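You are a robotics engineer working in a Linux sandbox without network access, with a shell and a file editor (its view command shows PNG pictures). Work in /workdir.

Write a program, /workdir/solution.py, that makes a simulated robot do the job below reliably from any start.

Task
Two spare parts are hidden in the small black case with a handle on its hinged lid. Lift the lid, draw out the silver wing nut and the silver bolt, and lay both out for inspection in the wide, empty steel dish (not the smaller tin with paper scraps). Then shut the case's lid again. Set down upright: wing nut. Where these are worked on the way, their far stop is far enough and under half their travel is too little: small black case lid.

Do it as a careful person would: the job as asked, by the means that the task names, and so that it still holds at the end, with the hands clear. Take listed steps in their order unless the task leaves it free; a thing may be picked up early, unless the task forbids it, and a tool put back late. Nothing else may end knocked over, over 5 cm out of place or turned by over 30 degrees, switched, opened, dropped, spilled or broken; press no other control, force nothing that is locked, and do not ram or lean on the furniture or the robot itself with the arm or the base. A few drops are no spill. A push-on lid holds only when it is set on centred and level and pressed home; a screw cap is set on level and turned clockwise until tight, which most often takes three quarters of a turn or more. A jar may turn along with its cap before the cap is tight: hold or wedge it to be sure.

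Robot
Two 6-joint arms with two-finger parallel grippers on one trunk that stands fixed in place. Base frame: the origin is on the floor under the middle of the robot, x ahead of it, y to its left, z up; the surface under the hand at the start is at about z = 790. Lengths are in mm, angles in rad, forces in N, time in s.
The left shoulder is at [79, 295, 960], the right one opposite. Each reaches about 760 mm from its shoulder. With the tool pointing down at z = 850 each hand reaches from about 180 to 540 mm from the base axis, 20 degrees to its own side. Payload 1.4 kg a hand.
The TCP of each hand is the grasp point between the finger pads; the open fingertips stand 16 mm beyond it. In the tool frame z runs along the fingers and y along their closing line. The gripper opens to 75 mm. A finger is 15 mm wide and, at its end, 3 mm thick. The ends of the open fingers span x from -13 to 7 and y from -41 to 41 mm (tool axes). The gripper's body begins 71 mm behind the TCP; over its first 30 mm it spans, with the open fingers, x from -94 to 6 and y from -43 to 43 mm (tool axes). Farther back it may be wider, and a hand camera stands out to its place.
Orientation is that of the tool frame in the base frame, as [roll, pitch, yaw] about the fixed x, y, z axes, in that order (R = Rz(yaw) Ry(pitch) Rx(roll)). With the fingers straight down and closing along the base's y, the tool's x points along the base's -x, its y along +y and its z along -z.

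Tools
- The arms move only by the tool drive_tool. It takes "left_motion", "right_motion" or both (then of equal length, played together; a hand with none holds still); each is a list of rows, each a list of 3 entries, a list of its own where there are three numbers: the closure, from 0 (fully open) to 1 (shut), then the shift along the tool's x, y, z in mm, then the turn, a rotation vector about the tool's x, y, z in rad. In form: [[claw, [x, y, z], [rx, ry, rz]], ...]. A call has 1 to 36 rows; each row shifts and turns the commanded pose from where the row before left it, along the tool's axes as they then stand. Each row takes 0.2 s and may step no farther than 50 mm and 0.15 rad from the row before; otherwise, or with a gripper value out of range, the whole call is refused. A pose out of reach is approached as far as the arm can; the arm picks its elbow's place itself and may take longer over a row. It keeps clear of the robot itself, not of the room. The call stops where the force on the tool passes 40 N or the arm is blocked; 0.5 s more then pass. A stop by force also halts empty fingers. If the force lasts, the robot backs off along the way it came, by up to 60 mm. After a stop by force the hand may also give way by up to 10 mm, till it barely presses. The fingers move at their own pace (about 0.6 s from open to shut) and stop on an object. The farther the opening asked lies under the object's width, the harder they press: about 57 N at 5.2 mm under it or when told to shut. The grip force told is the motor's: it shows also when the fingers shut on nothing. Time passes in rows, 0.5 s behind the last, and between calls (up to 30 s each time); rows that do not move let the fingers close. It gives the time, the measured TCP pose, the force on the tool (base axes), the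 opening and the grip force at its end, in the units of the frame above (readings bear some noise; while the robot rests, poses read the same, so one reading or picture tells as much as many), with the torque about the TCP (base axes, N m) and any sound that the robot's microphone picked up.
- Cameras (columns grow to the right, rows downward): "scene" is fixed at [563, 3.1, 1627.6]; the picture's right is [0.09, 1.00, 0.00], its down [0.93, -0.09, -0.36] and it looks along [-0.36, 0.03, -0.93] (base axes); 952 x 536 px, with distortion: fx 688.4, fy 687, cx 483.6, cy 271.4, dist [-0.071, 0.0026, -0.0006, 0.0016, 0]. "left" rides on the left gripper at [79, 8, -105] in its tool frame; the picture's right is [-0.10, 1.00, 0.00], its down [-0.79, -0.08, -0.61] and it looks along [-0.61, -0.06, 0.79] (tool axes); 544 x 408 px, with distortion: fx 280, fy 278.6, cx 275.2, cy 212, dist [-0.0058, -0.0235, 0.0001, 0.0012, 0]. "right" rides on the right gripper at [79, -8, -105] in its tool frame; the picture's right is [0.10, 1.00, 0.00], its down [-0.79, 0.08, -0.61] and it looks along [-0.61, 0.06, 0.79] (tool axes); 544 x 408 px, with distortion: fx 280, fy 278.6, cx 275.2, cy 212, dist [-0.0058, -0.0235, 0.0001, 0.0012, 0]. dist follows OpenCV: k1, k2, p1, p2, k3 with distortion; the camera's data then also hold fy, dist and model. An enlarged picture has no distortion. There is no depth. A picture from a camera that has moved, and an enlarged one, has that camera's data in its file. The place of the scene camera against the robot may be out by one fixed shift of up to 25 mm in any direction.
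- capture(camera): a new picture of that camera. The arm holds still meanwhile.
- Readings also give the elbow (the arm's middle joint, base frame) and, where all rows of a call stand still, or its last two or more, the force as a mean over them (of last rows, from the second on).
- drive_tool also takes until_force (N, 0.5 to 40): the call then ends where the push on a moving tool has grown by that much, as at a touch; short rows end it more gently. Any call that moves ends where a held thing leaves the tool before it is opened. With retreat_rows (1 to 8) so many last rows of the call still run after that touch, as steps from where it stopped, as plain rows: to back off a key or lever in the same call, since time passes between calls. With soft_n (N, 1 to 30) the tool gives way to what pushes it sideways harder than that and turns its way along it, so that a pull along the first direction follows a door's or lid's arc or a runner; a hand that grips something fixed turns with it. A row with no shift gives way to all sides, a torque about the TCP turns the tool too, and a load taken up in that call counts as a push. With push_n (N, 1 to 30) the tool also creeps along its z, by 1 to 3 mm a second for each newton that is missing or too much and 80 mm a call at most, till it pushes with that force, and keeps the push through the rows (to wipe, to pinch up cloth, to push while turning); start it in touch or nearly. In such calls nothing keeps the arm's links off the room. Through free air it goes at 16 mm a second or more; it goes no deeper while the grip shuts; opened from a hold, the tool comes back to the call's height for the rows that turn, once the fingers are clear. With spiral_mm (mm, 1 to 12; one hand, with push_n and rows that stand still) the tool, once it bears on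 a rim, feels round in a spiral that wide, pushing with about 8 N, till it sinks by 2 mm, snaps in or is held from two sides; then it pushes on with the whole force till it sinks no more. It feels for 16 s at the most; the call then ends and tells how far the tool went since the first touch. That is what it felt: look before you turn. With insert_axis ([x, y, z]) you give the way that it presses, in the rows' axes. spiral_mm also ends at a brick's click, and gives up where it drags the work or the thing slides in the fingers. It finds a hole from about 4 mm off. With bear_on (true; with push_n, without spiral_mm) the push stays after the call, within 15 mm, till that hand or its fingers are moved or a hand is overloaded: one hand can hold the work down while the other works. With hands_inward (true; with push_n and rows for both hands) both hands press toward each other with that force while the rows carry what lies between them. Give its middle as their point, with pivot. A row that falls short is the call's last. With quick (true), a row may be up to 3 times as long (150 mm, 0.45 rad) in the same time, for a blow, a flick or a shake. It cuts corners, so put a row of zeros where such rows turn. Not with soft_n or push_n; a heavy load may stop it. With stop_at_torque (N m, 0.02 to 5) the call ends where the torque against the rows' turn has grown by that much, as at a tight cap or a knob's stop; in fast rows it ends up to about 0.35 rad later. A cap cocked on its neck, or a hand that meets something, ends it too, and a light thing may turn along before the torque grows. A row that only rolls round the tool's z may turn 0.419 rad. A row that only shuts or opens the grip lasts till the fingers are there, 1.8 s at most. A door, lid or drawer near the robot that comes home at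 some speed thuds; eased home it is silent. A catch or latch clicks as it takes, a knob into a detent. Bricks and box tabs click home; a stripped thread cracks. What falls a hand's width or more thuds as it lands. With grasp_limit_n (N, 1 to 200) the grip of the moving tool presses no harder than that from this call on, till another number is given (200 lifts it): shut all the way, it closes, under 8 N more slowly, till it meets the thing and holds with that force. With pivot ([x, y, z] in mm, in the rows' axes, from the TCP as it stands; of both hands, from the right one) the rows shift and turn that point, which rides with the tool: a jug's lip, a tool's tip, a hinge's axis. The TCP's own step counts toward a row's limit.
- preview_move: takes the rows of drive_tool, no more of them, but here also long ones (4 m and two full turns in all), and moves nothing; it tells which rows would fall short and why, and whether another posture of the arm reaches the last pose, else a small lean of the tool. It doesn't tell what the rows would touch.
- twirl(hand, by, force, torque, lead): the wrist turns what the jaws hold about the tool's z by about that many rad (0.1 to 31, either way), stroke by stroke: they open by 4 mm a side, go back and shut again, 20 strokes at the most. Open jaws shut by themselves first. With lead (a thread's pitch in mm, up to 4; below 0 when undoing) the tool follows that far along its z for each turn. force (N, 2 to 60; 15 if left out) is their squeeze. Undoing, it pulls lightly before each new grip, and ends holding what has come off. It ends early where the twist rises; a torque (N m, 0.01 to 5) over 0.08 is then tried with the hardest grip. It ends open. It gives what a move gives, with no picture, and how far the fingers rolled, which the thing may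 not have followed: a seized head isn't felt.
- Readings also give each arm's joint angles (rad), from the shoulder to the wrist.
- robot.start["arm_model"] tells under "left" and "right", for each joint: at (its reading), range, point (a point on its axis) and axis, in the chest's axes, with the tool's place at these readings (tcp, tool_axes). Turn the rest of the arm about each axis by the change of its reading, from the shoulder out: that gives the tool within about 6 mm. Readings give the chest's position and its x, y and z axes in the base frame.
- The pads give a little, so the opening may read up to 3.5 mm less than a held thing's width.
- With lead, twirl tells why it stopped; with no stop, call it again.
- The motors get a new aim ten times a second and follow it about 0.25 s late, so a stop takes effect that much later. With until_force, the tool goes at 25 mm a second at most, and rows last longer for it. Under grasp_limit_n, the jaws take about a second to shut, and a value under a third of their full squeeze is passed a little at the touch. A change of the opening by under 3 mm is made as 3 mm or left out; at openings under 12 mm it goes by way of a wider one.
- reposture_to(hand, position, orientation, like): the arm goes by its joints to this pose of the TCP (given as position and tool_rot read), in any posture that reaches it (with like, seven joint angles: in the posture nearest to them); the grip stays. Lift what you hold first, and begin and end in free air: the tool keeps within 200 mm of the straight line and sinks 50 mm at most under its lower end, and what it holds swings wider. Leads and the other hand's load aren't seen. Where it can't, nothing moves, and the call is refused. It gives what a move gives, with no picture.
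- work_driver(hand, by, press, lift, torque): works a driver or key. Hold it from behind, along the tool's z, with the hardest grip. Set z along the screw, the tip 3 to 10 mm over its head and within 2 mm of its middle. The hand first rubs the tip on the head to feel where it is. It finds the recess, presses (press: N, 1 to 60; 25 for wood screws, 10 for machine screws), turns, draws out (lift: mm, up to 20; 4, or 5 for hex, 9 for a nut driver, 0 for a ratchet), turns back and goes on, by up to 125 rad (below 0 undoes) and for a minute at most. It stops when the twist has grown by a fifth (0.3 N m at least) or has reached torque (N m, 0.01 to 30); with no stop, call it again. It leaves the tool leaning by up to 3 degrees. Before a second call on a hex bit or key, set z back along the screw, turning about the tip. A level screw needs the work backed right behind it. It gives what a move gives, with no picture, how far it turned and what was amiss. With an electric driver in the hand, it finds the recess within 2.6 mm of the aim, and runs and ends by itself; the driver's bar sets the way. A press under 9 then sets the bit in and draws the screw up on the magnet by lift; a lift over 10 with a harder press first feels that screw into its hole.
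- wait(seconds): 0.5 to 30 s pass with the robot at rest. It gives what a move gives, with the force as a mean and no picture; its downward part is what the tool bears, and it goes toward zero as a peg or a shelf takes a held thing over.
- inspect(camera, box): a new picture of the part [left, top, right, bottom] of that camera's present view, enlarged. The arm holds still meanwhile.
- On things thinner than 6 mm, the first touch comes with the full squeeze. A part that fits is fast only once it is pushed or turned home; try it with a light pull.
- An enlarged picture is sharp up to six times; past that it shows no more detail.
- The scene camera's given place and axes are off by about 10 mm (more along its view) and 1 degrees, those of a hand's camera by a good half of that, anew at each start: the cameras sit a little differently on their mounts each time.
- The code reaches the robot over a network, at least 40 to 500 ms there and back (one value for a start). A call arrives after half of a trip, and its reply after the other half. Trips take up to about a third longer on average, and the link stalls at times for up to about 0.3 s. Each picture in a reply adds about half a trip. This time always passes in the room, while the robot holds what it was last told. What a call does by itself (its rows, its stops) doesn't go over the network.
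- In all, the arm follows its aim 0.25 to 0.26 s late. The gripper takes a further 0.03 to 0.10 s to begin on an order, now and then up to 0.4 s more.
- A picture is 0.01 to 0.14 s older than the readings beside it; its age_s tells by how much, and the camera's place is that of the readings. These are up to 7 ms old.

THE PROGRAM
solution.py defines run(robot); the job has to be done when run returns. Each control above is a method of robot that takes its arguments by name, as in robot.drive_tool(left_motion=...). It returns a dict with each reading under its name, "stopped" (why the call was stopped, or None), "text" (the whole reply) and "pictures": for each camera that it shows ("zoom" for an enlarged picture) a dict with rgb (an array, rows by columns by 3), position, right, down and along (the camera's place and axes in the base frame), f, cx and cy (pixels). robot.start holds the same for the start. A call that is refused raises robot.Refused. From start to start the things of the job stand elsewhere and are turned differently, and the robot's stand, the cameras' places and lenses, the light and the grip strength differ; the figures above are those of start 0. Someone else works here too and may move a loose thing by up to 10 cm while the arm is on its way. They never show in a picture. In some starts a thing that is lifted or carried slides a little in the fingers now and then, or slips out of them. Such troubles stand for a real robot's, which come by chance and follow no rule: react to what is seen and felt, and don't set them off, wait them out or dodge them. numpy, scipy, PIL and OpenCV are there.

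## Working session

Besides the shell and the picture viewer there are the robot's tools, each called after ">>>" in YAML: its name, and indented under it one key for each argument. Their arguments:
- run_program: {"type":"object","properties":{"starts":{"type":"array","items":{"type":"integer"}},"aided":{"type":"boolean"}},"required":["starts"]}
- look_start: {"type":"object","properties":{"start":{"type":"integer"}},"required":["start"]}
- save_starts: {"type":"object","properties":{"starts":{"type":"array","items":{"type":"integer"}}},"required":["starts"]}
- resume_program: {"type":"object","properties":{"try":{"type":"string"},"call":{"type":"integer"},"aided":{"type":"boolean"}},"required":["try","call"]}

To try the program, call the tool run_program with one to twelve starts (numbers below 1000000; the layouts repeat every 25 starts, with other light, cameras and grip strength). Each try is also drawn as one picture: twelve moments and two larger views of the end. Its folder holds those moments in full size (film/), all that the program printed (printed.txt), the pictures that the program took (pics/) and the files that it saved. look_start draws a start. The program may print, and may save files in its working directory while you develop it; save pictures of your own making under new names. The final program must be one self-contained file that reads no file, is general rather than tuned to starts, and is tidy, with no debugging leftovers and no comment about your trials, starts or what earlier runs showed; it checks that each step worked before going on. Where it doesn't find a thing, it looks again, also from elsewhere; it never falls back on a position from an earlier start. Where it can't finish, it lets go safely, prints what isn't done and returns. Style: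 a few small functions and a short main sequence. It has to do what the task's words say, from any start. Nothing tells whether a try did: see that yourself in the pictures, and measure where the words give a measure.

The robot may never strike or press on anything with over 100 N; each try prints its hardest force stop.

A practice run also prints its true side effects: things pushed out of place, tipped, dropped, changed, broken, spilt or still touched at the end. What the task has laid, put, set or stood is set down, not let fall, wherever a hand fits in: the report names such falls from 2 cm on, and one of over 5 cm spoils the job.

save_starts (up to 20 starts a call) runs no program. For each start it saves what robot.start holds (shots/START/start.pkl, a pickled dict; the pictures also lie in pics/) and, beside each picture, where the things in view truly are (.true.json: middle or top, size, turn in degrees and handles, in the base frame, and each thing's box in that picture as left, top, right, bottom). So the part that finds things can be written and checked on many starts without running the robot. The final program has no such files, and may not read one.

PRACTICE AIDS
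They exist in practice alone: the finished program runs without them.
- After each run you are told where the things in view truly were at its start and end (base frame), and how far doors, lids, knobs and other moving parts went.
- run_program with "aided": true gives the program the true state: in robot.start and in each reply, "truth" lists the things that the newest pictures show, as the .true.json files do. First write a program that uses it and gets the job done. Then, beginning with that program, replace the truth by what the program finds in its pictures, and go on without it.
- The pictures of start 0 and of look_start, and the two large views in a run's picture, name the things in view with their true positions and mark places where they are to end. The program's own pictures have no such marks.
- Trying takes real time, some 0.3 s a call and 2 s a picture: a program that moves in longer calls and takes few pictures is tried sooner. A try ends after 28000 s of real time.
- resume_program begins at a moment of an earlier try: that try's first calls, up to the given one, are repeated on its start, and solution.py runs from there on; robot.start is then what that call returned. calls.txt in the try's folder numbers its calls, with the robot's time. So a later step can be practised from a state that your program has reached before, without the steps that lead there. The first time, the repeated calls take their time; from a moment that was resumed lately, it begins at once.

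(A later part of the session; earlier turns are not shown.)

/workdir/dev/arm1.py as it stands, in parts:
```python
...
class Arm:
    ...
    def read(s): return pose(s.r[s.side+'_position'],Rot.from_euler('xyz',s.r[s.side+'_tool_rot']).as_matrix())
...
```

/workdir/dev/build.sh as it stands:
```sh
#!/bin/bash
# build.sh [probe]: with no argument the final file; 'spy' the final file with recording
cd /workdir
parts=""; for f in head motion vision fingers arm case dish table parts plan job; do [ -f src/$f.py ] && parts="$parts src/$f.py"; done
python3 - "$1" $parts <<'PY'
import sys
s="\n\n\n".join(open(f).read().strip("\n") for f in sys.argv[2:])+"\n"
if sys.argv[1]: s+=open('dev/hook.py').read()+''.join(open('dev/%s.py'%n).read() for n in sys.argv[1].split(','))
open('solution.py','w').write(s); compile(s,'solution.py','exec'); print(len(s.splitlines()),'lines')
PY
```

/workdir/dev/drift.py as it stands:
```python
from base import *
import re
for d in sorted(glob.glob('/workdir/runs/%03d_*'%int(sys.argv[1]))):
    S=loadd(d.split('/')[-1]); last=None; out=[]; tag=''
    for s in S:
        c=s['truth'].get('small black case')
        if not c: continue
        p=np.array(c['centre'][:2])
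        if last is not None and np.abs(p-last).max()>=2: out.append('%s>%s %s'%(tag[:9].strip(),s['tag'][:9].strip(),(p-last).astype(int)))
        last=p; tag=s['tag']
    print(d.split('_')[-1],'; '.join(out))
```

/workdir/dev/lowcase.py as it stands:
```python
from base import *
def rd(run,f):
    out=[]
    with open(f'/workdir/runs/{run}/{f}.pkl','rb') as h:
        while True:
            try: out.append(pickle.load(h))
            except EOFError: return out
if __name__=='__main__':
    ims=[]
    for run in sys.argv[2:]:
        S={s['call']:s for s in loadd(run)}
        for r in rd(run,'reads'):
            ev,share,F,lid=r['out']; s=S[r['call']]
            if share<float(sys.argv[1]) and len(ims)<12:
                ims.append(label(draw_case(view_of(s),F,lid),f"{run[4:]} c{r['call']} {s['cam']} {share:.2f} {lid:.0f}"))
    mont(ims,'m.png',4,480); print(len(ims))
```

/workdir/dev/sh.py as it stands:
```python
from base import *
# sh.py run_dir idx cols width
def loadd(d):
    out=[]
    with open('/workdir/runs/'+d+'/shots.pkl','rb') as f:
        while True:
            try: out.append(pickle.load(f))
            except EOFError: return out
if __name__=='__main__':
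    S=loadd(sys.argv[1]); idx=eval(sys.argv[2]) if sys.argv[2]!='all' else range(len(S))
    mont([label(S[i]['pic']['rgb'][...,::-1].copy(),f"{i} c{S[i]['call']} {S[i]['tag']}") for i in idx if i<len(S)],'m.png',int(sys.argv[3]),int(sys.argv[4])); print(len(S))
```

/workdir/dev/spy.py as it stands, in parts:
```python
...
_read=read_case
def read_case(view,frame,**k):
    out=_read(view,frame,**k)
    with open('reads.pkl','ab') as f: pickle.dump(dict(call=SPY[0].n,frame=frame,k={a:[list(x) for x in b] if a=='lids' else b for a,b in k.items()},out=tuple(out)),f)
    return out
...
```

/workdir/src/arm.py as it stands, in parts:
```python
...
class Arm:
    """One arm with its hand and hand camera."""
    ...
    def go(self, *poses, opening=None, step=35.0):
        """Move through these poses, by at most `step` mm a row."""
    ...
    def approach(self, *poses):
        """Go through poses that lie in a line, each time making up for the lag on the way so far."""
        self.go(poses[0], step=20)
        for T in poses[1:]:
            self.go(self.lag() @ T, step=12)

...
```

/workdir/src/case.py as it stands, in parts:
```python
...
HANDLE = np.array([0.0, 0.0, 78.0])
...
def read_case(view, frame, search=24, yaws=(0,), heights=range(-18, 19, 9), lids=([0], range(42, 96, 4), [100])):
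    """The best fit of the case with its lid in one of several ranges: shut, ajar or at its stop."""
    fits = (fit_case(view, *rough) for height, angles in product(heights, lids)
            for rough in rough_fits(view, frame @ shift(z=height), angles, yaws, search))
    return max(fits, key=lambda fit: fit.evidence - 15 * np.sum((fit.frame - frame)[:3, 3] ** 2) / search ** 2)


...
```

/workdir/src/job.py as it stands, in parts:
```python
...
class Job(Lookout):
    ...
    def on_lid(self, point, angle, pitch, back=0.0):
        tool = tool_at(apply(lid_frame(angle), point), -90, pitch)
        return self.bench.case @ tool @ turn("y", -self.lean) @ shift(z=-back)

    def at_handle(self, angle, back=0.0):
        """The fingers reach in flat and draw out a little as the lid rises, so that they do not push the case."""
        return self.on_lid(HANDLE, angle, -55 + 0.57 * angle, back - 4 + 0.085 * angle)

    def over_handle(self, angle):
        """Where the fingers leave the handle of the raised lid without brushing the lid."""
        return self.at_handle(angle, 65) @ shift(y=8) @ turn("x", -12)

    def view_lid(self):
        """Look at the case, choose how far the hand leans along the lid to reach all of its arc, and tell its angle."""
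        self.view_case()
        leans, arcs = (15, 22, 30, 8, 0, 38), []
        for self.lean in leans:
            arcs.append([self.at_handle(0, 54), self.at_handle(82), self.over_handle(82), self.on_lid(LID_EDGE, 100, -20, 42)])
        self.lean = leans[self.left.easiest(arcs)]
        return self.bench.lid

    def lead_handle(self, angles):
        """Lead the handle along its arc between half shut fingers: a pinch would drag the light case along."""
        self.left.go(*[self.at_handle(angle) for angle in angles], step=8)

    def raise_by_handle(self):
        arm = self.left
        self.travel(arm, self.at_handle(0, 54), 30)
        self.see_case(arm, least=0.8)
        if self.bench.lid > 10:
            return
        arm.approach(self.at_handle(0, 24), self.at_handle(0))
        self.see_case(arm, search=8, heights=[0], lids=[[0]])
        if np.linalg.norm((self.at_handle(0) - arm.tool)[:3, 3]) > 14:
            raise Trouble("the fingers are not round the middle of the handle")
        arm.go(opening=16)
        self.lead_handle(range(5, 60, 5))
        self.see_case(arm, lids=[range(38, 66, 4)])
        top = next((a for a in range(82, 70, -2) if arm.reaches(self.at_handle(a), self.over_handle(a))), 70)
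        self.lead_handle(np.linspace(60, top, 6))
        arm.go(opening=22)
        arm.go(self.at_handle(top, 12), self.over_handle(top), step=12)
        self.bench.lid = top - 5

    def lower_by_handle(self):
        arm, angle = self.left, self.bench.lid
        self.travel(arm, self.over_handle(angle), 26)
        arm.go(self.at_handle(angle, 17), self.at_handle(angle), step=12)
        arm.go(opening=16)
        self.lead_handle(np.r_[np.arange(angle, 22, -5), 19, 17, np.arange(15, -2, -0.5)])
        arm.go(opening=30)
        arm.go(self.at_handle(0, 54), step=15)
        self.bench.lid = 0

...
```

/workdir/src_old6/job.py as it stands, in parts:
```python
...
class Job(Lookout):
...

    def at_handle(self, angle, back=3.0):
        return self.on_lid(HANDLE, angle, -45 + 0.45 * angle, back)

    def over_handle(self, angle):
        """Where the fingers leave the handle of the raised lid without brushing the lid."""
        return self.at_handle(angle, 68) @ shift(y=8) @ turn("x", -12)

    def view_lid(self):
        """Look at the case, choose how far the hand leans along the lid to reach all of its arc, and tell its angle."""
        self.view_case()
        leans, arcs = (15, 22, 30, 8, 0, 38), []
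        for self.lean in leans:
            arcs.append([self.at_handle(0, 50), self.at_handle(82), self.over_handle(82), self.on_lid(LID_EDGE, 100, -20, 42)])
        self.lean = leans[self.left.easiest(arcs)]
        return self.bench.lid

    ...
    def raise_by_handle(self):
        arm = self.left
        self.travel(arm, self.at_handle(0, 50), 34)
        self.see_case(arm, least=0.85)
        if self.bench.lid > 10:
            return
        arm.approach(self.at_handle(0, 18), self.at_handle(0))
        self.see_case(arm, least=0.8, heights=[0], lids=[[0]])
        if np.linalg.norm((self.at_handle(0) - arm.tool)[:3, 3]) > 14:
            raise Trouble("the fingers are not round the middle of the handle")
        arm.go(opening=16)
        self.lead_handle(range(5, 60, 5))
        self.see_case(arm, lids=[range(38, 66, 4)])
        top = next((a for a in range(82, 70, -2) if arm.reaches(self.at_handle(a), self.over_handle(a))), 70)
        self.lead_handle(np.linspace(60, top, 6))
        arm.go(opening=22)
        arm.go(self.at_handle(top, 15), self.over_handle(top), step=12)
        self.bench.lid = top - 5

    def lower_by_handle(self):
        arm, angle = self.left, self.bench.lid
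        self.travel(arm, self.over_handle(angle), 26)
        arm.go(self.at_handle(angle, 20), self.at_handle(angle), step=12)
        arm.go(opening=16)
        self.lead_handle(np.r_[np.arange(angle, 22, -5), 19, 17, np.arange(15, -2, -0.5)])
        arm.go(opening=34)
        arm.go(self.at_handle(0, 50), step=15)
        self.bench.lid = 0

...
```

>>> run_program:
  starts: [25,57,33,14]
  aided: true

```text
start 25: the program ran to its end; ended at 7 s after 3 calls; force stops 0; side effects: none; picture: runs/031_start25/film.png
truly, at the start (base frame, mm): small black case lid middle [400.0, 100.0, 835.0], turned to -0.0 degrees (shut 0.0, open 100.0); screw dish top [397.0, -94.0, 804.0], turned -150.0 degrees; steel parts dish middle [397.0, -94.0, 811.0], turned -150.0 degrees; small black case middle [400.0, 100.0, 808.0], turned -90.0 degrees; short white plate middle [565.0, 330.0, 795.0], turned 1.0 degrees; batch card middle [565.0, 40.0, 791.0], turned -87.0 degrees; scrap tin middle [580.0, -250.0, 820.0], turned -90.0 degrees
truly, at the end (base frame, mm): small black case lid middle [400.0, 100.0, 835.0], turned to -0.0 degrees (shut 0.0, open 100.0); screw dish top [397.0, -94.0, 804.0], turned -150.0 degrees; short white plate middle [565.0, 330.0, 795.0], turned 1.0 degrees; small black case middle [400.0, 100.0, 808.0], turned -90.0 degrees
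truly, parts that move: small black case lid turns from 0 (shut) to 100 (open) degrees: -0 at the start, -0 to -0 on the way, -0 at the end
TypeError: read_case() takes 2 positional arguments but 6 were given
cpu 0

start 57: the program ran to its end; ended at 5 s after 3 calls; force stops 0; side effects: none; picture: runs/031_start57/film.png
truly, at the start (base frame, mm): small black case lid middle [451.0, 100.0, 835.0], turned to -0.0 degrees (shut 0.0, open 100.0); screw dish top [435.0, -217.0, 804.0], turned -121.0 degrees; small black case middle [450.0, 100.0, 808.0], turned -90.0 degrees; steel parts dish middle [435.0, -217.0, 811.0], turned -121.0 degrees; short white plate middle [615.0, 330.0, 795.0], turned 1.0 degrees; batch card middle [615.0, 40.0, 791.0], turned -87.0 degrees; liner paper wad middle [610.0, -241.0, 801.0]
truly, at the end (base frame, mm): small black case lid middle [451.0, 100.0, 835.0], turned to -0.0 degrees (shut 0.0, open 100.0); screw dish top [435.0, -217.0, 804.0], turned -121.0 degrees; steel parts dish middle [435.0, -217.0, 811.0], turned -121.0 degrees
truly, parts that move: small black case lid turns from 0 (shut) to 100 (open) degrees: -0 at the start, -0 to -0 on the way, -0 at the end
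TypeError: read_case() takes 2 positional arguments but 6 were given
cpu 0

start 33: the program ran to its end; ended at 6 s after 3 calls; force stops 0; side effects: none; picture: runs/031_start33/film.png
truly, at the start (base frame, mm): small black case lid middle [401.0, 100.0, 835.0], turned to -0.0 degrees (shut 0.0, open 100.0); screw dish top [320.0, -167.0, 804.0], turned 153.0 degrees; steel parts dish middle [320.0, -167.0, 811.0], turned 153.0 degrees; small black case middle [400.0, 100.0, 808.0], turned -90.0 degrees; short white plate middle [565.0, 330.0, 795.0], turned 1.0 degrees; batch card middle [565.0, 40.0, 791.0], turned -87.0 degrees; scrap tin middle [580.0, -250.0, 820.0], turned -90.0 degrees
truly, at the end (base frame, mm): small black case lid middle [401.0, 100.0, 835.0], turned to -0.0 degrees (shut 0.0, open 100.0); screw dish top [320.0, -167.0, 804.0], turned 153.0 degrees; steel parts dish middle [320.0, -167.0, 811.0], turned 153.0 degrees; short white plate middle [565.0, 330.0, 795.0], turned 1.0 degrees; small black case middle [400.0, 100.0, 808.0], turned -90.0 degrees
truly, parts that move: small black case lid turns from 0 (shut) to 100 (open) degrees: -0 at the start, -0 to -0 on the way, -0 at the end
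TypeError: read_case() takes 2 positional arguments but 6 were given
cpu 0

start 14: the program ran to its end; ended at 6 s after 3 calls; force stops 0; side effects: none; picture: runs/031_start14/film.png
truly, at the start (base frame, mm): small black case lid middle [351.0, 100.0, 835.0], turned to -0.0 degrees (shut 0.0, open 100.0); screw dish top [321.0, -88.0, 804.0], turned -120.0 degrees; steel parts dish middle [321.0, -88.0, 811.0], turned -120.0 degrees; small black case middle [350.0, 100.0, 808.0], turned -90.0 degrees; batch card middle [515.0, 40.0, 791.0], turned -87.0 degrees; short white plate middle [515.0, 330.0, 795.0], turned 1.0 degrees; liner paper wad middle [510.0, -241.0, 801.0]; scrap tin middle [530.0, -250.0, 820.0], turned -90.0 degrees; liner paper wad middle [528.0, -270.0, 803.0]; liner paper wad middle [549.0, -243.0, 799.0]; rubber stamp middle [660.0, 80.0, 829.0], turned -90.0 degrees; ink pad middle [660.0, -20.0, 798.0], turned -90.0 degrees
truly, at the end (base frame, mm): small black case lid middle [351.0, 100.0, 835.0], turned to -0.0 degrees (shut 0.0, open 100.0); screw dish top [321.0, -88.0, 804.0], turned -120.0 degrees; short white plate middle [515.0, 330.0, 795.0], turned 1.0 degrees; liner paper wad middle [528.0, -270.0, 803.0]; liner paper wad middle [510.0, -241.0, 801.0]; steel parts dish middle [321.0, -88.0, 811.0], turned -120.0 degrees; scrap tin middle [530.0, -250.0, 820.0], turned -90.0 degrees; small black case middle [350.0, 100.0, 808.0], turned -90.0 degrees; liner paper wad middle [549.0, -243.0, 799.0]
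truly, parts that move: small black case lid turns from 0 (shut) to 100 (open) degrees: -0 at the start, -0 to -0 on the way, -0 at the end
TypeError: read_case() takes 2 positional arguments but 6 were given
cpu 0
```

```bash
cd /workdir && rm -rf runs/031_*/reads.pkl runs/031_*/shots.pkl && python3 - <<'EOF'
p='dev/hook.py'; s=open(p).read()
s=s.replace("def read_case(view,frame,**k):\n    out=_read(view,frame,**k)\n","def read_case(view,frame,*a,**k):\n    out=_read(view,frame,*a,**k)\n    if a: return out\n")
open(p,'w').write(s)
EOF
dev/build.sh spy,lidprobe
```

```text
1629 lines
```

>>> run_program:
  starts: [25,57,33,14]
  aided: true

```text
start 25: the program ran to its end; ended at 7 s after 3 calls; force stops 0; side effects: none; picture: runs/032_start25/film.png
truly, at the start (base frame, mm): small black case lid middle [400.0, 100.0, 835.0], turned to -0.0 degrees (shut 0.0, open 100.0); screw dish top [397.0, -94.0, 804.0], turned -150.0 degrees; steel parts dish middle [397.0, -94.0, 811.0], turned -150.0 degrees; small black case middle [400.0, 100.0, 808.0], turned -90.0 degrees; short white plate middle [565.0, 330.0, 795.0], turned 1.0 degrees; batch card middle [565.0, 40.0, 791.0], turned -87.0 degrees; scrap tin middle [580.0, -250.0, 820.0], turned -90.0 degrees
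truly, at the end (base frame, mm): small black case lid middle [400.0, 100.0, 835.0], turned to -0.0 degrees (shut 0.0, open 100.0); screw dish top [397.0, -94.0, 804.0], turned -150.0 degrees; short white plate middle [565.0, 330.0, 795.0], turned 1.0 degrees; small black case middle [400.0, 100.0, 808.0], turned -90.0 degrees
truly, parts that move: small black case lid turns from 0 (shut) to 100 (open) degrees: -0 at the start, -0 to -0 on the way, -0 at the end
TypeError: read_case() takes 2 positional arguments but 6 were given
cpu 0

start 57: the program ran to its end; ended at 5 s after 3 calls; force stops 0; side effects: none; picture: runs/032_start57/film.png
truly, at the start (base frame, mm): small black case lid middle [451.0, 100.0, 835.0], turned to -0.0 degrees (shut 0.0, open 100.0); screw dish top [435.0, -217.0, 804.0], turned -121.0 degrees; small black case middle [450.0, 100.0, 808.0], turned -90.0 degrees; steel parts dish middle [435.0, -217.0, 811.0], turned -121.0 degrees; short white plate middle [615.0, 330.0, 795.0], turned 1.0 degrees; batch card middle [615.0, 40.0, 791.0], turned -87.0 degrees; liner paper wad middle [610.0, -241.0, 801.0]
truly, at the end (base frame, mm): small black case lid middle [451.0, 100.0, 835.0], turned to -0.0 degrees (shut 0.0, open 100.0); screw dish top [435.0, -217.0, 804.0], turned -121.0 degrees; steel parts dish middle [435.0, -217.0, 811.0], turned -121.0 degrees
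truly, parts that move: small black case lid turns from 0 (shut) to 100 (open) degrees: -0 at the start, -0 to -0 on the way, -0 at the end
TypeError: read_case() takes 2 positional arguments but 6 were given
cpu 0

start 33: the program ran to its end; ended at 6 s after 3 calls; force stops 0; side effects: none; picture: runs/032_start33/film.png
truly, at the start (base frame, mm): small black case lid middle [401.0, 100.0, 835.0], turned to -0.0 degrees (shut 0.0, open 100.0); screw dish top [320.0, -167.0, 804.0], turned 153.0 degrees; steel parts dish middle [320.0, -167.0, 811.0], turned 153.0 degrees; small black case middle [400.0, 100.0, 808.0], turned -90.0 degrees; short white plate middle [565.0, 330.0, 795.0], turned 1.0 degrees; batch card middle [565.0, 40.0, 791.0], turned -87.0 degrees; scrap tin middle [580.0, -250.0, 820.0], turned -90.0 degrees
truly, at the end (base frame, mm): small black case lid middle [401.0, 100.0, 835.0], turned to -0.0 degrees (shut 0.0, open 100.0); screw dish top [320.0, -167.0, 804.0], turned 153.0 degrees; steel parts dish middle [320.0, -167.0, 811.0], turned 153.0 degrees; short white plate middle [565.0, 330.0, 795.0], turned 1.0 degrees; small black case middle [400.0, 100.0, 808.0], turned -90.0 degrees
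truly, parts that move: small black case lid turns from 0 (shut) to 100 (open) degrees: -0 at the start, -0 to -0 on the way, -0 at the end
TypeError: read_case() takes 2 positional arguments but 6 were given
cpu 0

start 14: the program ran to its end; ended at 6 s after 3 calls; force stops 0; side effects: none; picture: runs/032_start14/film.png
truly, at the start (base frame, mm): small black case lid middle [351.0, 100.0, 835.0], turned to -0.0 degrees (shut 0.0, open 100.0); screw dish top [321.0, -88.0, 804.0], turned -120.0 degrees; steel parts dish middle [321.0, -88.0, 811.0], turned -120.0 degrees; small black case middle [350.0, 100.0, 808.0], turned -90.0 degrees; batch card middle [515.0, 40.0, 791.0], turned -87.0 degrees; short white plate middle [515.0, 330.0, 795.0], turned 1.0 degrees; liner paper wad middle [510.0, -241.0, 801.0]; scrap tin middle [530.0, -250.0, 820.0], turned -90.0 degrees; liner paper wad middle [528.0, -270.0, 803.0]; liner paper wad middle [549.0, -243.0, 799.0]; rubber stamp middle [660.0, 80.0, 829.0], turned -90.0 degrees; ink pad middle [660.0, -20.0, 798.0], turned -90.0 degrees
truly, at the end (base frame, mm): small black case lid middle [351.0, 100.0, 835.0], turned to -0.0 degrees (shut 0.0, open 100.0); screw dish top [321.0, -88.0, 804.0], turned -120.0 degrees; short white plate middle [515.0, 330.0, 795.0], turned 1.0 degrees; liner paper wad middle [528.0, -270.0, 803.0]; liner paper wad middle [510.0, -241.0, 801.0]; steel parts dish middle [321.0, -88.0, 811.0], turned -120.0 degrees; scrap tin middle [530.0, -250.0, 820.0], turned -90.0 degrees; small black case middle [350.0, 100.0, 808.0], turned -90.0 degrees; liner paper wad middle [549.0, -243.0, 799.0]
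truly, parts that move: small black case lid turns from 0 (shut) to 100 (open) degrees: -0 at the start, -0 to -0 on the way, -0 at the end
TypeError: read_case() takes 2 positional arguments but 6 were given
cpu 0
```

```bash
cd /workdir && grep -n -A3 'def read_case' solution.py dev/hook.py; wc -l dev/spy.py; tail -20 runs/032_start14/log.txt; grep -n 'def read_case' runs/032_start14/solution.py
```

```text
solution.py:573:def read_case(view, frame, search=24, yaws=(0,), heights=range(-18, 19, 9), lids=([0], range(42, 96, 4), [100])):
solution.py-574-    """The best fit of the case with its lid in one of several ranges: shut, ajar or at its stop."""
solution.py-575-    fits = (fit_case(view, *rough) for height, angles in product(heights, lids)
solution.py-576-            for rough in rough_fits(view, frame @ shift(z=height), angles, yaws, search))
--
solution.py:1595:def read_case(view,frame,**k):
solution.py-1596-    out=_read(view,frame,**k)
solution.py-1597-    with open('reads.pkl','ab') as f: pickle.dump(dict(call=SPY[0].n,frame=frame,k={a:[list(x) for x in b] if a=='lids' else b for a,b in k.items()},out=tuple(out)),f)
solution.py-1598-    return out
30 dev/spy.py
         ~~~~^^^^^
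  File "solution.py", line 1553, in run
    job.fill_dish()
    ~~~~~~~~~~~~~^^
  File "solution.py", line 1492, in fill_dish
    if not self.persist(self.lay_out, part) and self.load:
           ~~~~~~~~~~~~^^^^^^^^^^^^^^^^^^^^
  File "solution.py", line 1530, in persist
    self.survey()
    ~~~~~~~~~~~^^
  File "solution.py", line 1607, in g
    try: return f(s,*a,**k)
                ~^^^^^^^^^^
  File "solution.py", line 1100, in survey
    case, dish = search_case(view), search_dish(view)
                 ~~~~~~~~~~~^^^^^^
  File "solution.py", line 591, in search_case
    fit = read_case(view, guess, 48, range(-48, 49, 8), (-20, 0, 20), ([0], [66, 74, 82], [100]))
TypeError: read_case() takes 2 positional arguments but 6 were given
cpu 0
573:def read_case(view, frame, search=24, yaws=(0,), heights=range(-18, 19, 9), lids=([0], range(42, 96, 4), [100])):
1595:def read_case(view,frame,**k):
```

```bash
cd /workdir && python3 - <<'EOF'
p='dev/spy.py'; s=open(p).read()
s=s.replace("def read_case(view,frame,**k):\n    out=_read(view,frame,**k)\n","def read_case(view,frame,*a,**k):\n    out=_read(view,frame,*a,**k)\n    if a: return out\n")
open(p,'w').write(s)
EOF
rm -rf runs/031_* runs/032_*/shots.pkl; dev/build.sh spy,lidprobe; grep -n -A3 'def read_case(view,frame' solution.py
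```

```text
1630 lines
1595:def read_case(view,frame,*a,**k):
1596-    out=_read(view,frame,*a,**k)
1597-    if a: return out
1598-    with open('reads.pkl','ab') as f: pickle.dump(dict(call=SPY[0].n,frame=frame,k={a:[list(x) for x in b] if a=='lids' else b for a,b in k.items()},out=tuple(out)),f)
```

>>> run_program:
  starts: [25,57,33,14]
  aided: true

```text
start 25: the program ran to its end; ended at 365 s after 215 calls; force stops 0; side effects: none; picture: runs/033_start25/film.png
truly, at the start (base frame, mm): small black case lid middle [400.0, 100.0, 835.0], turned to -0.0 degrees (shut 0.0, open 100.0); screw dish top [397.0, -94.0, 804.0], turned -150.0 degrees; steel parts dish middle [397.0, -94.0, 811.0], turned -150.0 degrees; small black case middle [400.0, 100.0, 808.0], turned -90.0 degrees; short white plate middle [565.0, 330.0, 795.0], turned 1.0 degrees; batch card middle [565.0, 40.0, 791.0], turned -87.0 degrees; scrap tin middle [580.0, -250.0, 820.0], turned -90.0 degrees
truly, at the end (base frame, mm): small black case lid middle [410.0, 99.0, 835.0], turned to -0.0 degrees (shut 0.0, open 100.0); wing nut middle [375.0, -75.0, 814.0], turned -59.0 degrees; screw dish top [397.0, -94.0, 804.0], turned -150.0 degrees; bolt middle [410.0, -77.0, 809.0], turned -58.0 degrees; small black case middle [409.0, 99.0, 808.0], turned -88.0 degrees; batch card middle [565.0, 40.0, 791.0], turned -87.0 degrees; steel parts dish middle [397.0, -94.0, 811.0], turned -150.0 degrees; short white plate middle [565.0, 330.0, 795.0], turned 1.0 degrees; rubber stamp middle [710.0, 80.0, 829.0], turned -90.0 degrees; ink pad middle [710.0, -20.0, 798.0], turned -90.0 degrees; tampon bundle middle [764.0, 184.0, 849.0], turned 50.0 degrees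; copper lid middle [790.0, 190.0, 928.0], turned -78.0 degrees; clear jar middle [790.0, 190.0, 861.0], turned -78.0 degrees; tampon bundle middle [798.0, 215.0, 849.0], turned -20.0 degrees; tampon bundle middle [808.0, 170.0, 849.0], turned -90.0 degrees; scrap tin middle [580.0, -250.0, 820.0], turned -90.0 degrees
truly, parts that move: small black case lid turns from 0 (shut) to 100 (open) degrees: -0 at the start, -0 to 100 on the way, -0 at the end; start button slides from 0 (shut) to 5 (open) mm: -0 at the start, -0 to -0 on the way, -0 at the end
Trouble: the left arm was stopped: stopped in row 6 (left hand): the held thing left the tool; the commanded pose is now the measured one.
   [call 210 heard: thud]
DROP open [3. 0.] lid 76, shut [-1.  0.] | open [1. 0.] lid 74, shut [-1.  0.]
cpu 38

start 57: the program ran to its end; ended at 314 s after 219 calls; force stops 0; side effects: none; picture: runs/033_start57/film.png
truly, at the start (base frame, mm): small black case lid middle [451.0, 100.0, 835.0], turned to -0.0 degrees (shut 0.0, open 100.0); screw dish top [435.0, -217.0, 804.0], turned -121.0 degrees; small black case middle [450.0, 100.0, 808.0], turned -90.0 degrees; steel parts dish middle [435.0, -217.0, 811.0], turned -121.0 degrees; short white plate middle [615.0, 330.0, 795.0], turned 1.0 degrees; batch card middle [615.0, 40.0, 791.0], turned -87.0 degrees; liner paper wad middle [610.0, -241.0, 801.0]
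truly, at the end (base frame, mm): small black case lid middle [426.0, 107.0, 835.0], turned to -0.0 degrees (shut 0.0, open 100.0); wing nut middle [436.0, -195.0, 814.0], turned -158.0 degrees; screw dish top [435.0, -217.0, 804.0], turned -121.0 degrees; bolt middle [432.0, -239.0, 813.0], turned 179.0 degrees; small black case middle [426.0, 107.0, 808.0], turned -81.0 degrees; batch card middle [615.0, 40.0, 791.0], turned -87.0 degrees; short white plate middle [615.0, 330.0, 795.0], turned 1.0 degrees; rubber stamp middle [760.0, 80.0, 829.0], turned -90.0 degrees; steel parts dish middle [435.0, -217.0, 811.0], turned -121.0 degrees; ink pad middle [760.0, -20.0, 798.0], turned -90.0 degrees; tampon bundle middle [814.0, 184.0, 849.0], turned 50.0 degrees; copper lid middle [840.0, 190.0, 928.0], turned -78.0 degrees; clear jar middle [840.0, 190.0, 861.0], turned -78.0 degrees; liner paper wad middle [610.0, -241.0, 801.0]; tampon bundle middle [848.0, 215.0, 849.0], turned -20.0 degrees; tampon bundle middle [858.0, 170.0, 849.0], turned -90.0 degrees
truly, parts that move: small black case lid turns from 0 (shut) to 100 (open) degrees: -0 at the start, -0 to 100 on the way, -0 at the end
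   [call 156 heard: thud]
   [call 188 heard: thud]
   [call 214 heard: thud]
DROP open [2. 0.] lid 73, shut [-10.   2.] | open [ 3. -1.] lid 73, shut [-11.   2.]
cpu 77

start 33: the program ran to its end; ended at 333 s after 216 calls; force stops 0; side effects: none; picture: runs/033_start33/film.png
truly, at the start (base frame, mm): small black case lid middle [401.0, 100.0, 835.0], turned to -0.0 degrees (shut 0.0, open 100.0); screw dish top [320.0, -167.0, 804.0], turned 153.0 degrees; steel parts dish middle [320.0, -167.0, 811.0], turned 153.0 degrees; small black case middle [400.0, 100.0, 808.0], turned -90.0 degrees; short white plate middle [565.0, 330.0, 795.0], turned 1.0 degrees; batch card middle [565.0, 40.0, 791.0], turned -87.0 degrees; scrap tin middle [580.0, -250.0, 820.0], turned -90.0 degrees
truly, at the end (base frame, mm): small black case lid middle [420.0, 98.0, 835.0], turned to -0.0 degrees (shut 0.0, open 100.0); wing nut middle [307.0, -135.0, 814.0], turned -56.0 degrees; screw dish top [320.0, -167.0, 804.0], turned 153.0 degrees; bolt middle [286.0, -164.0, 810.0], turned 110.0 degrees; small black case middle [420.0, 98.0, 808.0], turned -85.0 degrees; batch card middle [565.0, 40.0, 791.0], turned -87.0 degrees; short white plate middle [565.0, 330.0, 795.0], turned 1.0 degrees; rubber stamp middle [710.0, 80.0, 829.0], turned -90.0 degrees; steel parts dish middle [320.0, -167.0, 811.0], turned 153.0 degrees; ink pad middle [710.0, -20.0, 798.0], turned -90.0 degrees; tampon bundle middle [764.0, 184.0, 849.0], turned 50.0 degrees; copper lid middle [790.0, 190.0, 928.0], turned -78.0 degrees; clear jar middle [790.0, 190.0, 861.0], turned -78.0 degrees; tampon bundle middle [798.0, 215.0, 849.0], turned -20.0 degrees;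 tampon bundle middle [808.0, 170.0, 849.0], turned -90.0 degrees; scrap tin middle [580.0, -250.0, 820.0], turned -90.0 degrees
truly, parts that move: small black case lid turns from 0 (shut) to 100 (open) degrees: -0 at the start, -0 to 100 on the way, -0 at the end; start button slides from 0 (shut) to 5 (open) mm: -0 at the start, -0 to -0 on the way, -0 at the end; stop button slides from 0 (shut) to 5 (open) mm: -0 at the start, -0 to -0 on the way, -0 at the end; jog button slides from 0 (shut) to 5 (open) mm: -0 at the start, -0 to -0 on the way, -0 at the end
Trouble: the right arm was stopped: stopped in row 5 (right hand): the held thing left the tool; the commanded pose is now the measured one.
   [call 154 heard: thud]
   [call 211 heard: thud]
DROP open [6. 0.] lid 78, shut [0. 0.] | open [ 5. -1.] lid 77, shut [1. 0.]
cpu 42

start 14: the program ran to its end; ended at 280 s after 192 calls; force stops 0; side effects: none; picture: runs/033_start14/film.png
truly, at the start (base frame, mm): small black case lid middle [351.0, 100.0, 835.0], turned to -0.0 degrees (shut 0.0, open 100.0); screw dish top [321.0, -88.0, 804.0], turned -120.0 degrees; steel parts dish middle [321.0, -88.0, 811.0], turned -120.0 degrees; small black case middle [350.0, 100.0, 808.0], turned -90.0 degrees; batch card middle [515.0, 40.0, 791.0], turned -87.0 degrees; short white plate middle [515.0, 330.0, 795.0], turned 1.0 degrees; liner paper wad middle [510.0, -241.0, 801.0]; scrap tin middle [530.0, -250.0, 820.0], turned -90.0 degrees; liner paper wad middle [528.0, -270.0, 803.0]; liner paper wad middle [549.0, -243.0, 799.0]; rubber stamp middle [660.0, 80.0, 829.0], turned -90.0 degrees; ink pad middle [660.0, -20.0, 798.0], turned -90.0 degrees
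truly, at the end (base frame, mm): small black case lid middle [374.0, 97.0, 835.0], turned to -0.0 degrees (shut 0.0, open 100.0); wing nut middle [297.0, -87.0, 814.0], turned -62.0 degrees; screw dish top [321.0, -88.0, 804.0], turned -120.0 degrees; bolt middle [324.0, -67.0, 813.0], turned -63.0 degrees; small black case middle [373.0, 97.0, 808.0], turned -86.0 degrees; batch card middle [515.0, 40.0, 791.0], turned -87.0 degrees; steel parts dish middle [321.0, -88.0, 811.0], turned -120.0 degrees; short white plate middle [515.0, 330.0, 795.0], turned 1.0 degrees; rubber stamp middle [660.0, 80.0, 829.0], turned -90.0 degrees; ink pad middle [660.0, -20.0, 798.0], turned -90.0 degrees; tampon bundle middle [714.0, 184.0, 849.0], turned 50.0 degrees; copper lid middle [740.0, 190.0, 928.0], turned -78.0 degrees; clear jar middle [740.0, 190.0, 861.0], turned -78.0 degrees; tampon bundle middle [748.0, 215.0, 849.0], turned -20.0 degrees; liner paper wad middle [510.0, -241.0, 801.0]; tampon bundle middle [758.0, 170.0, 849.0], turned -90.0 degrees
truly, parts that move: small black case lid turns from 0 (shut) to 100 (open) degrees: -0 at the start, -0 to 100 on the way, -0 at the end; stop button slides from 0 (shut) to 5 (open) mm: -0 at the start, -0 to -0 on the way, -0 at the end; start button slides from 0 (shut) to 5 (open) mm: -0 at the start, -0 to -0 on the way, -0 at the end
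   [call 130 heard: thud]
   [call 162 heard: thud]
   [call 187 heard: thud]
DROP open [8. 0.] lid 76, shut [ 1. -1.] | open [8. 1.] lid 76, shut [ 1. -1.]
cpu 36
```

```bash
cd /workdir && sed -n '/grasp bolt/,/> swing/p' runs/033_start25/log.txt | cut -c1-190; echo ======; sed -n '/grasp bolt/,/> swing/p' runs/033_start33/log.txt | cut -c1-190; cd dev; python3 drift.py 33
```

```text
grasp bolt left (3, 0, 6) [175.9  15.   -1.1] [409.8 -80.8] 0
> pick bolt call 67
  case left 0.89 100 [ 1.2 -0.4  0.2]
  part bolt case 24 0 0.63 [409.1 123.5 793.8] 91 0
  part bolt case 8 0 0.56 [408.4 126.1 793.2] 91 0
  touch -2.6 reading [0.3 0.4 1.2]
  part bolt case 11 0 0.47 [408.  124.2 790.4] 94 0
  miss 1.4 -1.4
  grip 8.3
   [call 91 stopped: stopped in row 6 (left hand): the held thing left the tool; the commanded pose is now the measured one]
   truth [('bolt', [392.0, 124.0, 799.0], -100.0, 172, [787.0, 812.0]), ('wing nut', [375.0, -75.0, 814.0], -59.0, 0, [804.0, 823.0])]
Trouble: the left arm was stopped: stopped in row 6 (left hand): the held thing left the tool; the commanded pose is now the measured one.
> survey  call 92
> locate bolt call 94
> view_case  call 94
  case left 0.95 100 [ 1.2  0.9 -2.8]
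  part bolt case 32 None 0.51 [392.5  97.2 793.1] -101 0
  part bolt case 32 None 0.64 [395.2 113.2 793.6] 78 0
  part bolt case 14 None 0.76 [395.5 113.4 793.9] 77 0
grasp bolt left (3, 0, 6) [180.  15.  -0.] [410.9 -82.5] 0
> pick bolt call 99
  case left 0.87 100 [2.1 4.5 1.3]
  part bolt case 24 0 0.69 [397.4 117.5 792.7] 79 0
  part bolt case 8 0 0.69 [396.  120.2 793.5] 79 0
  touch -2.1 reading [ 0.6 -0.2  1.9]
  part bolt case 10 0 0.52 [395.3 120.3 791.5] 78 0
  miss 0.1 -6.2
  grip 8.3
  lifted 8.3
   truth [('bolt', [392.0, 126.0, 851.0], -99.0, 172, [838.0, 864.0]), ('wing nut', [375.0, -75.0, 814.0], -59.0, 0, [804.0, 823.0])]
> place  call 122
  dish left 0.92 [-1.1  0.8  0.8]
  touched 13.9 [ -7.    1.2 -12.3] 8.3
  part bolt dish 18 None 0.61 [413.5 -86.1 804.4] 120 0
   truth [('bolt', [410.0, -77.0, 809.0], -58.0, 172, [797.0, 822.0]), ('wing nut', [375.0, -75.0, 814.0], -59.0, 0, [804.0, 823.0])]
> review  call 133
> view_dish  call 133
  dish right 0.94 [-4.5  6.2 -0.1]
  part wing nut dish 14 None 0.75 [377.2 -83.7 803.9] 121 0
  part bolt dish 14 None 0.79 [411.6 -86.4 804.5] 120 0
> view_case  call 138
  case left 0.97 102 [ 1.3 -4.5 -1.8]
> swing_by_edge  call 141
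======
grasp bolt right (3, 0, 6) [-175.6   24.9 -178.1] [ 307.3 -214.9] 0
> view_dish  call 69
  dish right 0.88 [ 7.1 19.5 -2.3]
grasp bolt right (3, 0, 6) [-171.2   24.7 -176.3] [ 307.9 -214.3] 0
> pick bolt call 72
  case right 0.89 101 [6.5 1.5 1.6]
  part bolt case 24 0 0.65 [398.9 110.1 789.9] 95 0
  part bolt case 8 0 0.69 [401.1 112.9 788.7] 95 0
  touch 5.0 reading [-3.4 -0.8 -6.4]
  part bolt case 13 0 0.62 [403.7 105.8 793.5] 94 0
  miss -8.3 -1.7
  grip 8.4
   [call 93 stopped: stopped in row 5 (right hand): the held thing left the tool; the commanded pose is now the measured one]
   truth [('wing nut', [307.0, -135.0, 814.0], -56.0, 0, [804.0, 823.0]), ('bolt', [422.0, 108.0, 800.0], -111.0, 119, [785.0, 816.0])]
Trouble: the right arm was stopped: stopped in row 5 (right hand): the held thing left the tool; the commanded pose is now the measured one.
> survey  call 94
> locate bolt call 96
> view_case  call 96
  case left 0.99 101 [ 3.3 -1.1 -3.3]
  part bolt case 32 None 0.76 [404.5  85.1 794.5] 62 0
  part bolt case 32 None 0.68 [404.6  85.  794. ] 61 0
  part bolt case 14 None 0.79 [404.9  85.1 794. ] 60 0
grasp bolt left (3, 0, 6) [-171.2   24.7 -176.3] [ 270.9 -192.1] 0
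> pick bolt call 101
  case left 0.91 101 [-6.6 -0.2 -1.3]
  part bolt case 24 0 0.68 [401.2  89.7 790.4] 61 0
  part bolt case 8 0 0.7 [403.   89.8 789.4] 61 0
  touch 3.7 reading [-2.6  0.6 -5.7]
  part bolt case 12 0 0.67 [400.7  84.6 793.2] 62 0
  miss -6.3 -4.2
  grip 8.1
  lifted 8.1
   truth [('wing nut', [307.0, -135.0, 814.0], -56.0, 0, [804.0, 823.0]), ('bolt', [413.0, 113.0, 846.0], -111.0, 125, [830.0, 862.0])]
> place  call 120
  dish left 0.98 [ 1.9 -3.3  6.1]
  touched 3.0 [-2.7  0.2 -2.1] 8.4
  part bolt dish 18 None 0.68 [ 273.9 -191.3  804.8] -78 0
   truth [('wing nut', [307.0, -135.0, 814.0], -56.0, 0, [804.0, 823.0]), ('bolt', [286.0, -164.0, 810.0], 110.0, 119, [795.0, 826.0])]
> review  call 134
> view_dish  call 134
  dish right 0.91 [ 1.8  3.2 -2.9]
  part wing nut dish 14 None 0.66 [ 293.  -163.3  803.8] 125 0
  part bolt dish 14 None 0.68 [ 273.6 -191.9  806.8] -73 0
> view_case  call 139
  case left 0.97 101 [ 7.2 -0.3 -4.9]
> swing_by_edge  call 142
start14 pick bolt>place [2 0]; raise_by_>raise_by_ [5 0]; raise_by_>view_case [3 0]; raise_by_>raise_by_ [5 0]; raise_by_>view_case [3 1]
start25 pick wing>place [2 0]; pick bolt>place [ 3 -1]; raise_by_>raise_by_ [2 0]
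start33 pick wing>place [2 0]; raise_by_>raise_by_ [ 3 -1]; raise_by_>view_case [3 1]; raise_by_>raise_by_ [ 2 -1]; raise_by_>view_case [3 0]
start57 raise_by_>swing_by_ [2 0]; view_case>view_case [-11   3]; raise_by_>view_case [2 0]; view_case>view_case [-10   2]; raise_by_>view_case [ 2 -1]; view_case>view_case [-11   2]
```

```bash
cd /workdir && python3 - <<'EOF'
p='src/job.py'; s=open(p).read()
s=s.replace('''    def at_handle(self, angle, back=0.0):
        """The fingers reach in flat and draw out a little as the lid rises, so that they do not push the case."""
        return self.on_lid(HANDLE, angle, -55 + 0.57 * angle, back - 4 + 0.085 * angle)
''','''    def at_handle(self, angle, back=3.0):
        return self.on_lid(HANDLE, angle, -55 + 0.57 * angle, back)
''')
s=s.replace("self.at_handle(angle, 65) @","self.at_handle(angle, 68) @").replace("at_handle(0, 54)","at_handle(0, 50)")
s=s.replace("arm.approach(self.at_handle(0, 24), self.at_handle(0))","arm.approach(self.at_handle(0, 20), self.at_handle(0, -4))")
s=s.replace("(self.at_handle(0) - arm.tool)","(self.at_handle(0, -4) - arm.tool)")
s=s.replace("self.at_handle(top, 12)","self.at_handle(top, 15)").replace("self.at_handle(angle, 17)","self.at_handle(angle, 20)")
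s=s.replace('''    def lead_handle(self, angles):
        """Lead the handle along its arc between half shut fingers: a pinch would drag the light case along."""
        self.left.go(*[self.at_handle(angle) for angle in angles], step=8)
''','''    def lead_handle(self, angles, backs=3.0):
        """Lead the handle along its arc between half shut fingers: a pinch would drag the light case along."""
        self.left.go(*[self.at_handle(angle, back) for angle, back in np.broadcast(angles, backs)], step=8)
''')
s=s.replace("self.lead_handle(range(5, 60, 5))","self.lead_handle(np.linspace(5, 55, 11), np.linspace(-3.5, 1.5, 11))")
open(p,'w').write(s)
EOF
cd dev; python3 - <<'EOF'
from lowcase import *
S=loadd('033_start25'); print([(i,s['call'],s['tag']) for i,s in enumerate(S) if 118<s['call']<138])
EOF
sed -n 122,134p ../runs/033_start25/calls.txt | cut -c1-220; python3 sh.py 033_start25 "range(31,37)" 3 640
```

```text
[(31, 119, 'pick bolt'), (32, 124, 'place '), (33, 133, 'place '), (34, 136, 'view_dish '), (35, 137, 'view_dish ')]
122 178.2 s drive_tool
123 180.6 s drive_tool
124 181.0 s capture
125 182.5 s drive_tool
126 183.6 s drive_tool
127 184.9 s drive_tool
128 186.1 s drive_tool
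129 187.2 s drive_tool
130 188.4 s drive_tool
131 189.7 s drive_tool
132 191.5 s drive_tool
133 191.9 s inspect
134 196.7 s drive_tool
58
```

View /workdir/dev/m.png

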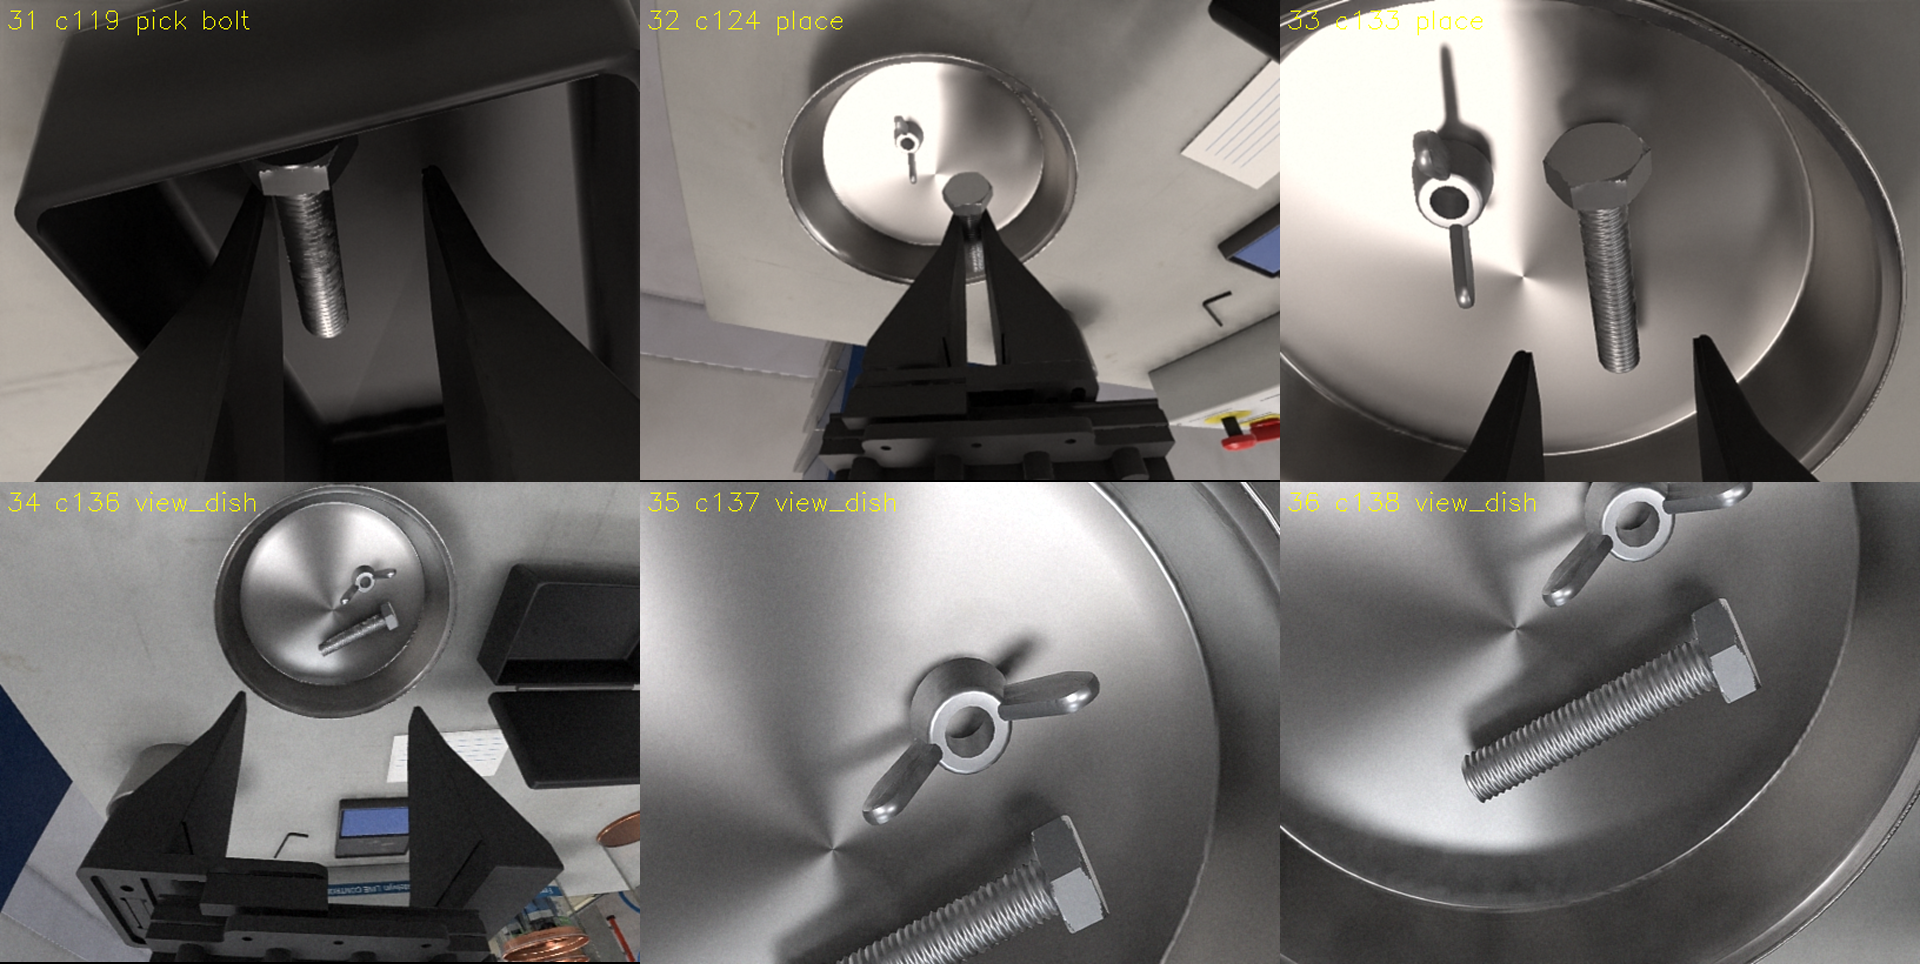

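```bash
cd /workdir && cat >> dev/spy.py <<'EOF'
_touch=Arm.touch_down
def _t(s,goal):
    seq=[]; go=s.go
    def g(*a,**k): go(*a,**k); seq.append('%.1f/%.1f(%.0f)'%(s.aim[2,3]-goal[2,3],s.tool[2,3]-goal[2,3],s.robot.last[s.side+'_force'][2]))
    s.go=g
    try: return _touch(s,goal)
    finally: del s.go; print('  descent',' '.join(seq))
Arm.touch_down=_t
EOF
dev/build.sh spy; grep -h 'touched' runs/02[789]_*/log.txt runs/03*/log.txt | awk '{print $2}' | sort -n | tr '\n' ' '; echo; grep -h 'touch ' runs/02[789]_*/log.txt runs/03*/log.txt | awk '{print $2}' | sort -n | tr '\n' ' '
```

```text
1626 lines
-14.6 -8.8 -1.9 -1.3 -1.3 -1.2 -1.2 -1.0 -0.7 -0.5 -0.5 -0.3 -0.3 -0.2 0.2 0.2 0.2 0.2 0.3 0.4 0.4 0.5 0.5 0.5 0.5 0.7 0.7 0.8 0.8 0.8 0.8 0.9 1.0 1.3 1.3 1.3 1.4 1.6 1.6 1.7 1.8 1.8 1.9 2.2 2.2 2.4 2.4 2.5 2.5 2.5 2.7 2.7 2.7 2.8 2.8 3.0 3.3 3.4 3.9 4.1 4.3 4.4 4.5 5.0 6.1 7.0 7.2 7.6 9.2 9.9 11.8 13.9 
-11.0 -5.2 -4.9 -4.3 -4.2 -3.8 -3.6 -3.5 -3.5 -3.3 -3.0 -3.0 -2.9 -2.7 -2.7 -2.7 -2.7 -2.7 -2.6 -2.6 -2.6 -2.6 -2.6 -2.4 -2.4 -2.3 -2.3 -2.2 -2.2 -2.1 -2.1 -2.1 -2.0 -2.0 -2.0 -1.9 -1.8 -1.7 -1.6 -1.4 -1.4 -1.4 -1.3 -1.3 -1.3 -0.9 -0.9 -0.8 -0.7 -0.6 -0.6 -0.4 -0.4 -0.2 -0.2 -0.2 -0.1 -0.1 -0.0 0.1 0.1 0.2 0.3 0.4 0.6 0.9 1.0 1.1 1.2 1.8 2.0 2.2 2.2 2.3 2.4 2.5 2.5 2.7 2.9 3.0 3.0 3.0 3.1 3.3 3.4 3.5 3.7 4.0 4.1 4.2 4.3 4.4 4.5 4.6 4.9 4.9 5.0 5.5 6.1 6.6 7.5 9.5 9.6 9.7 9.9 10.0 
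```

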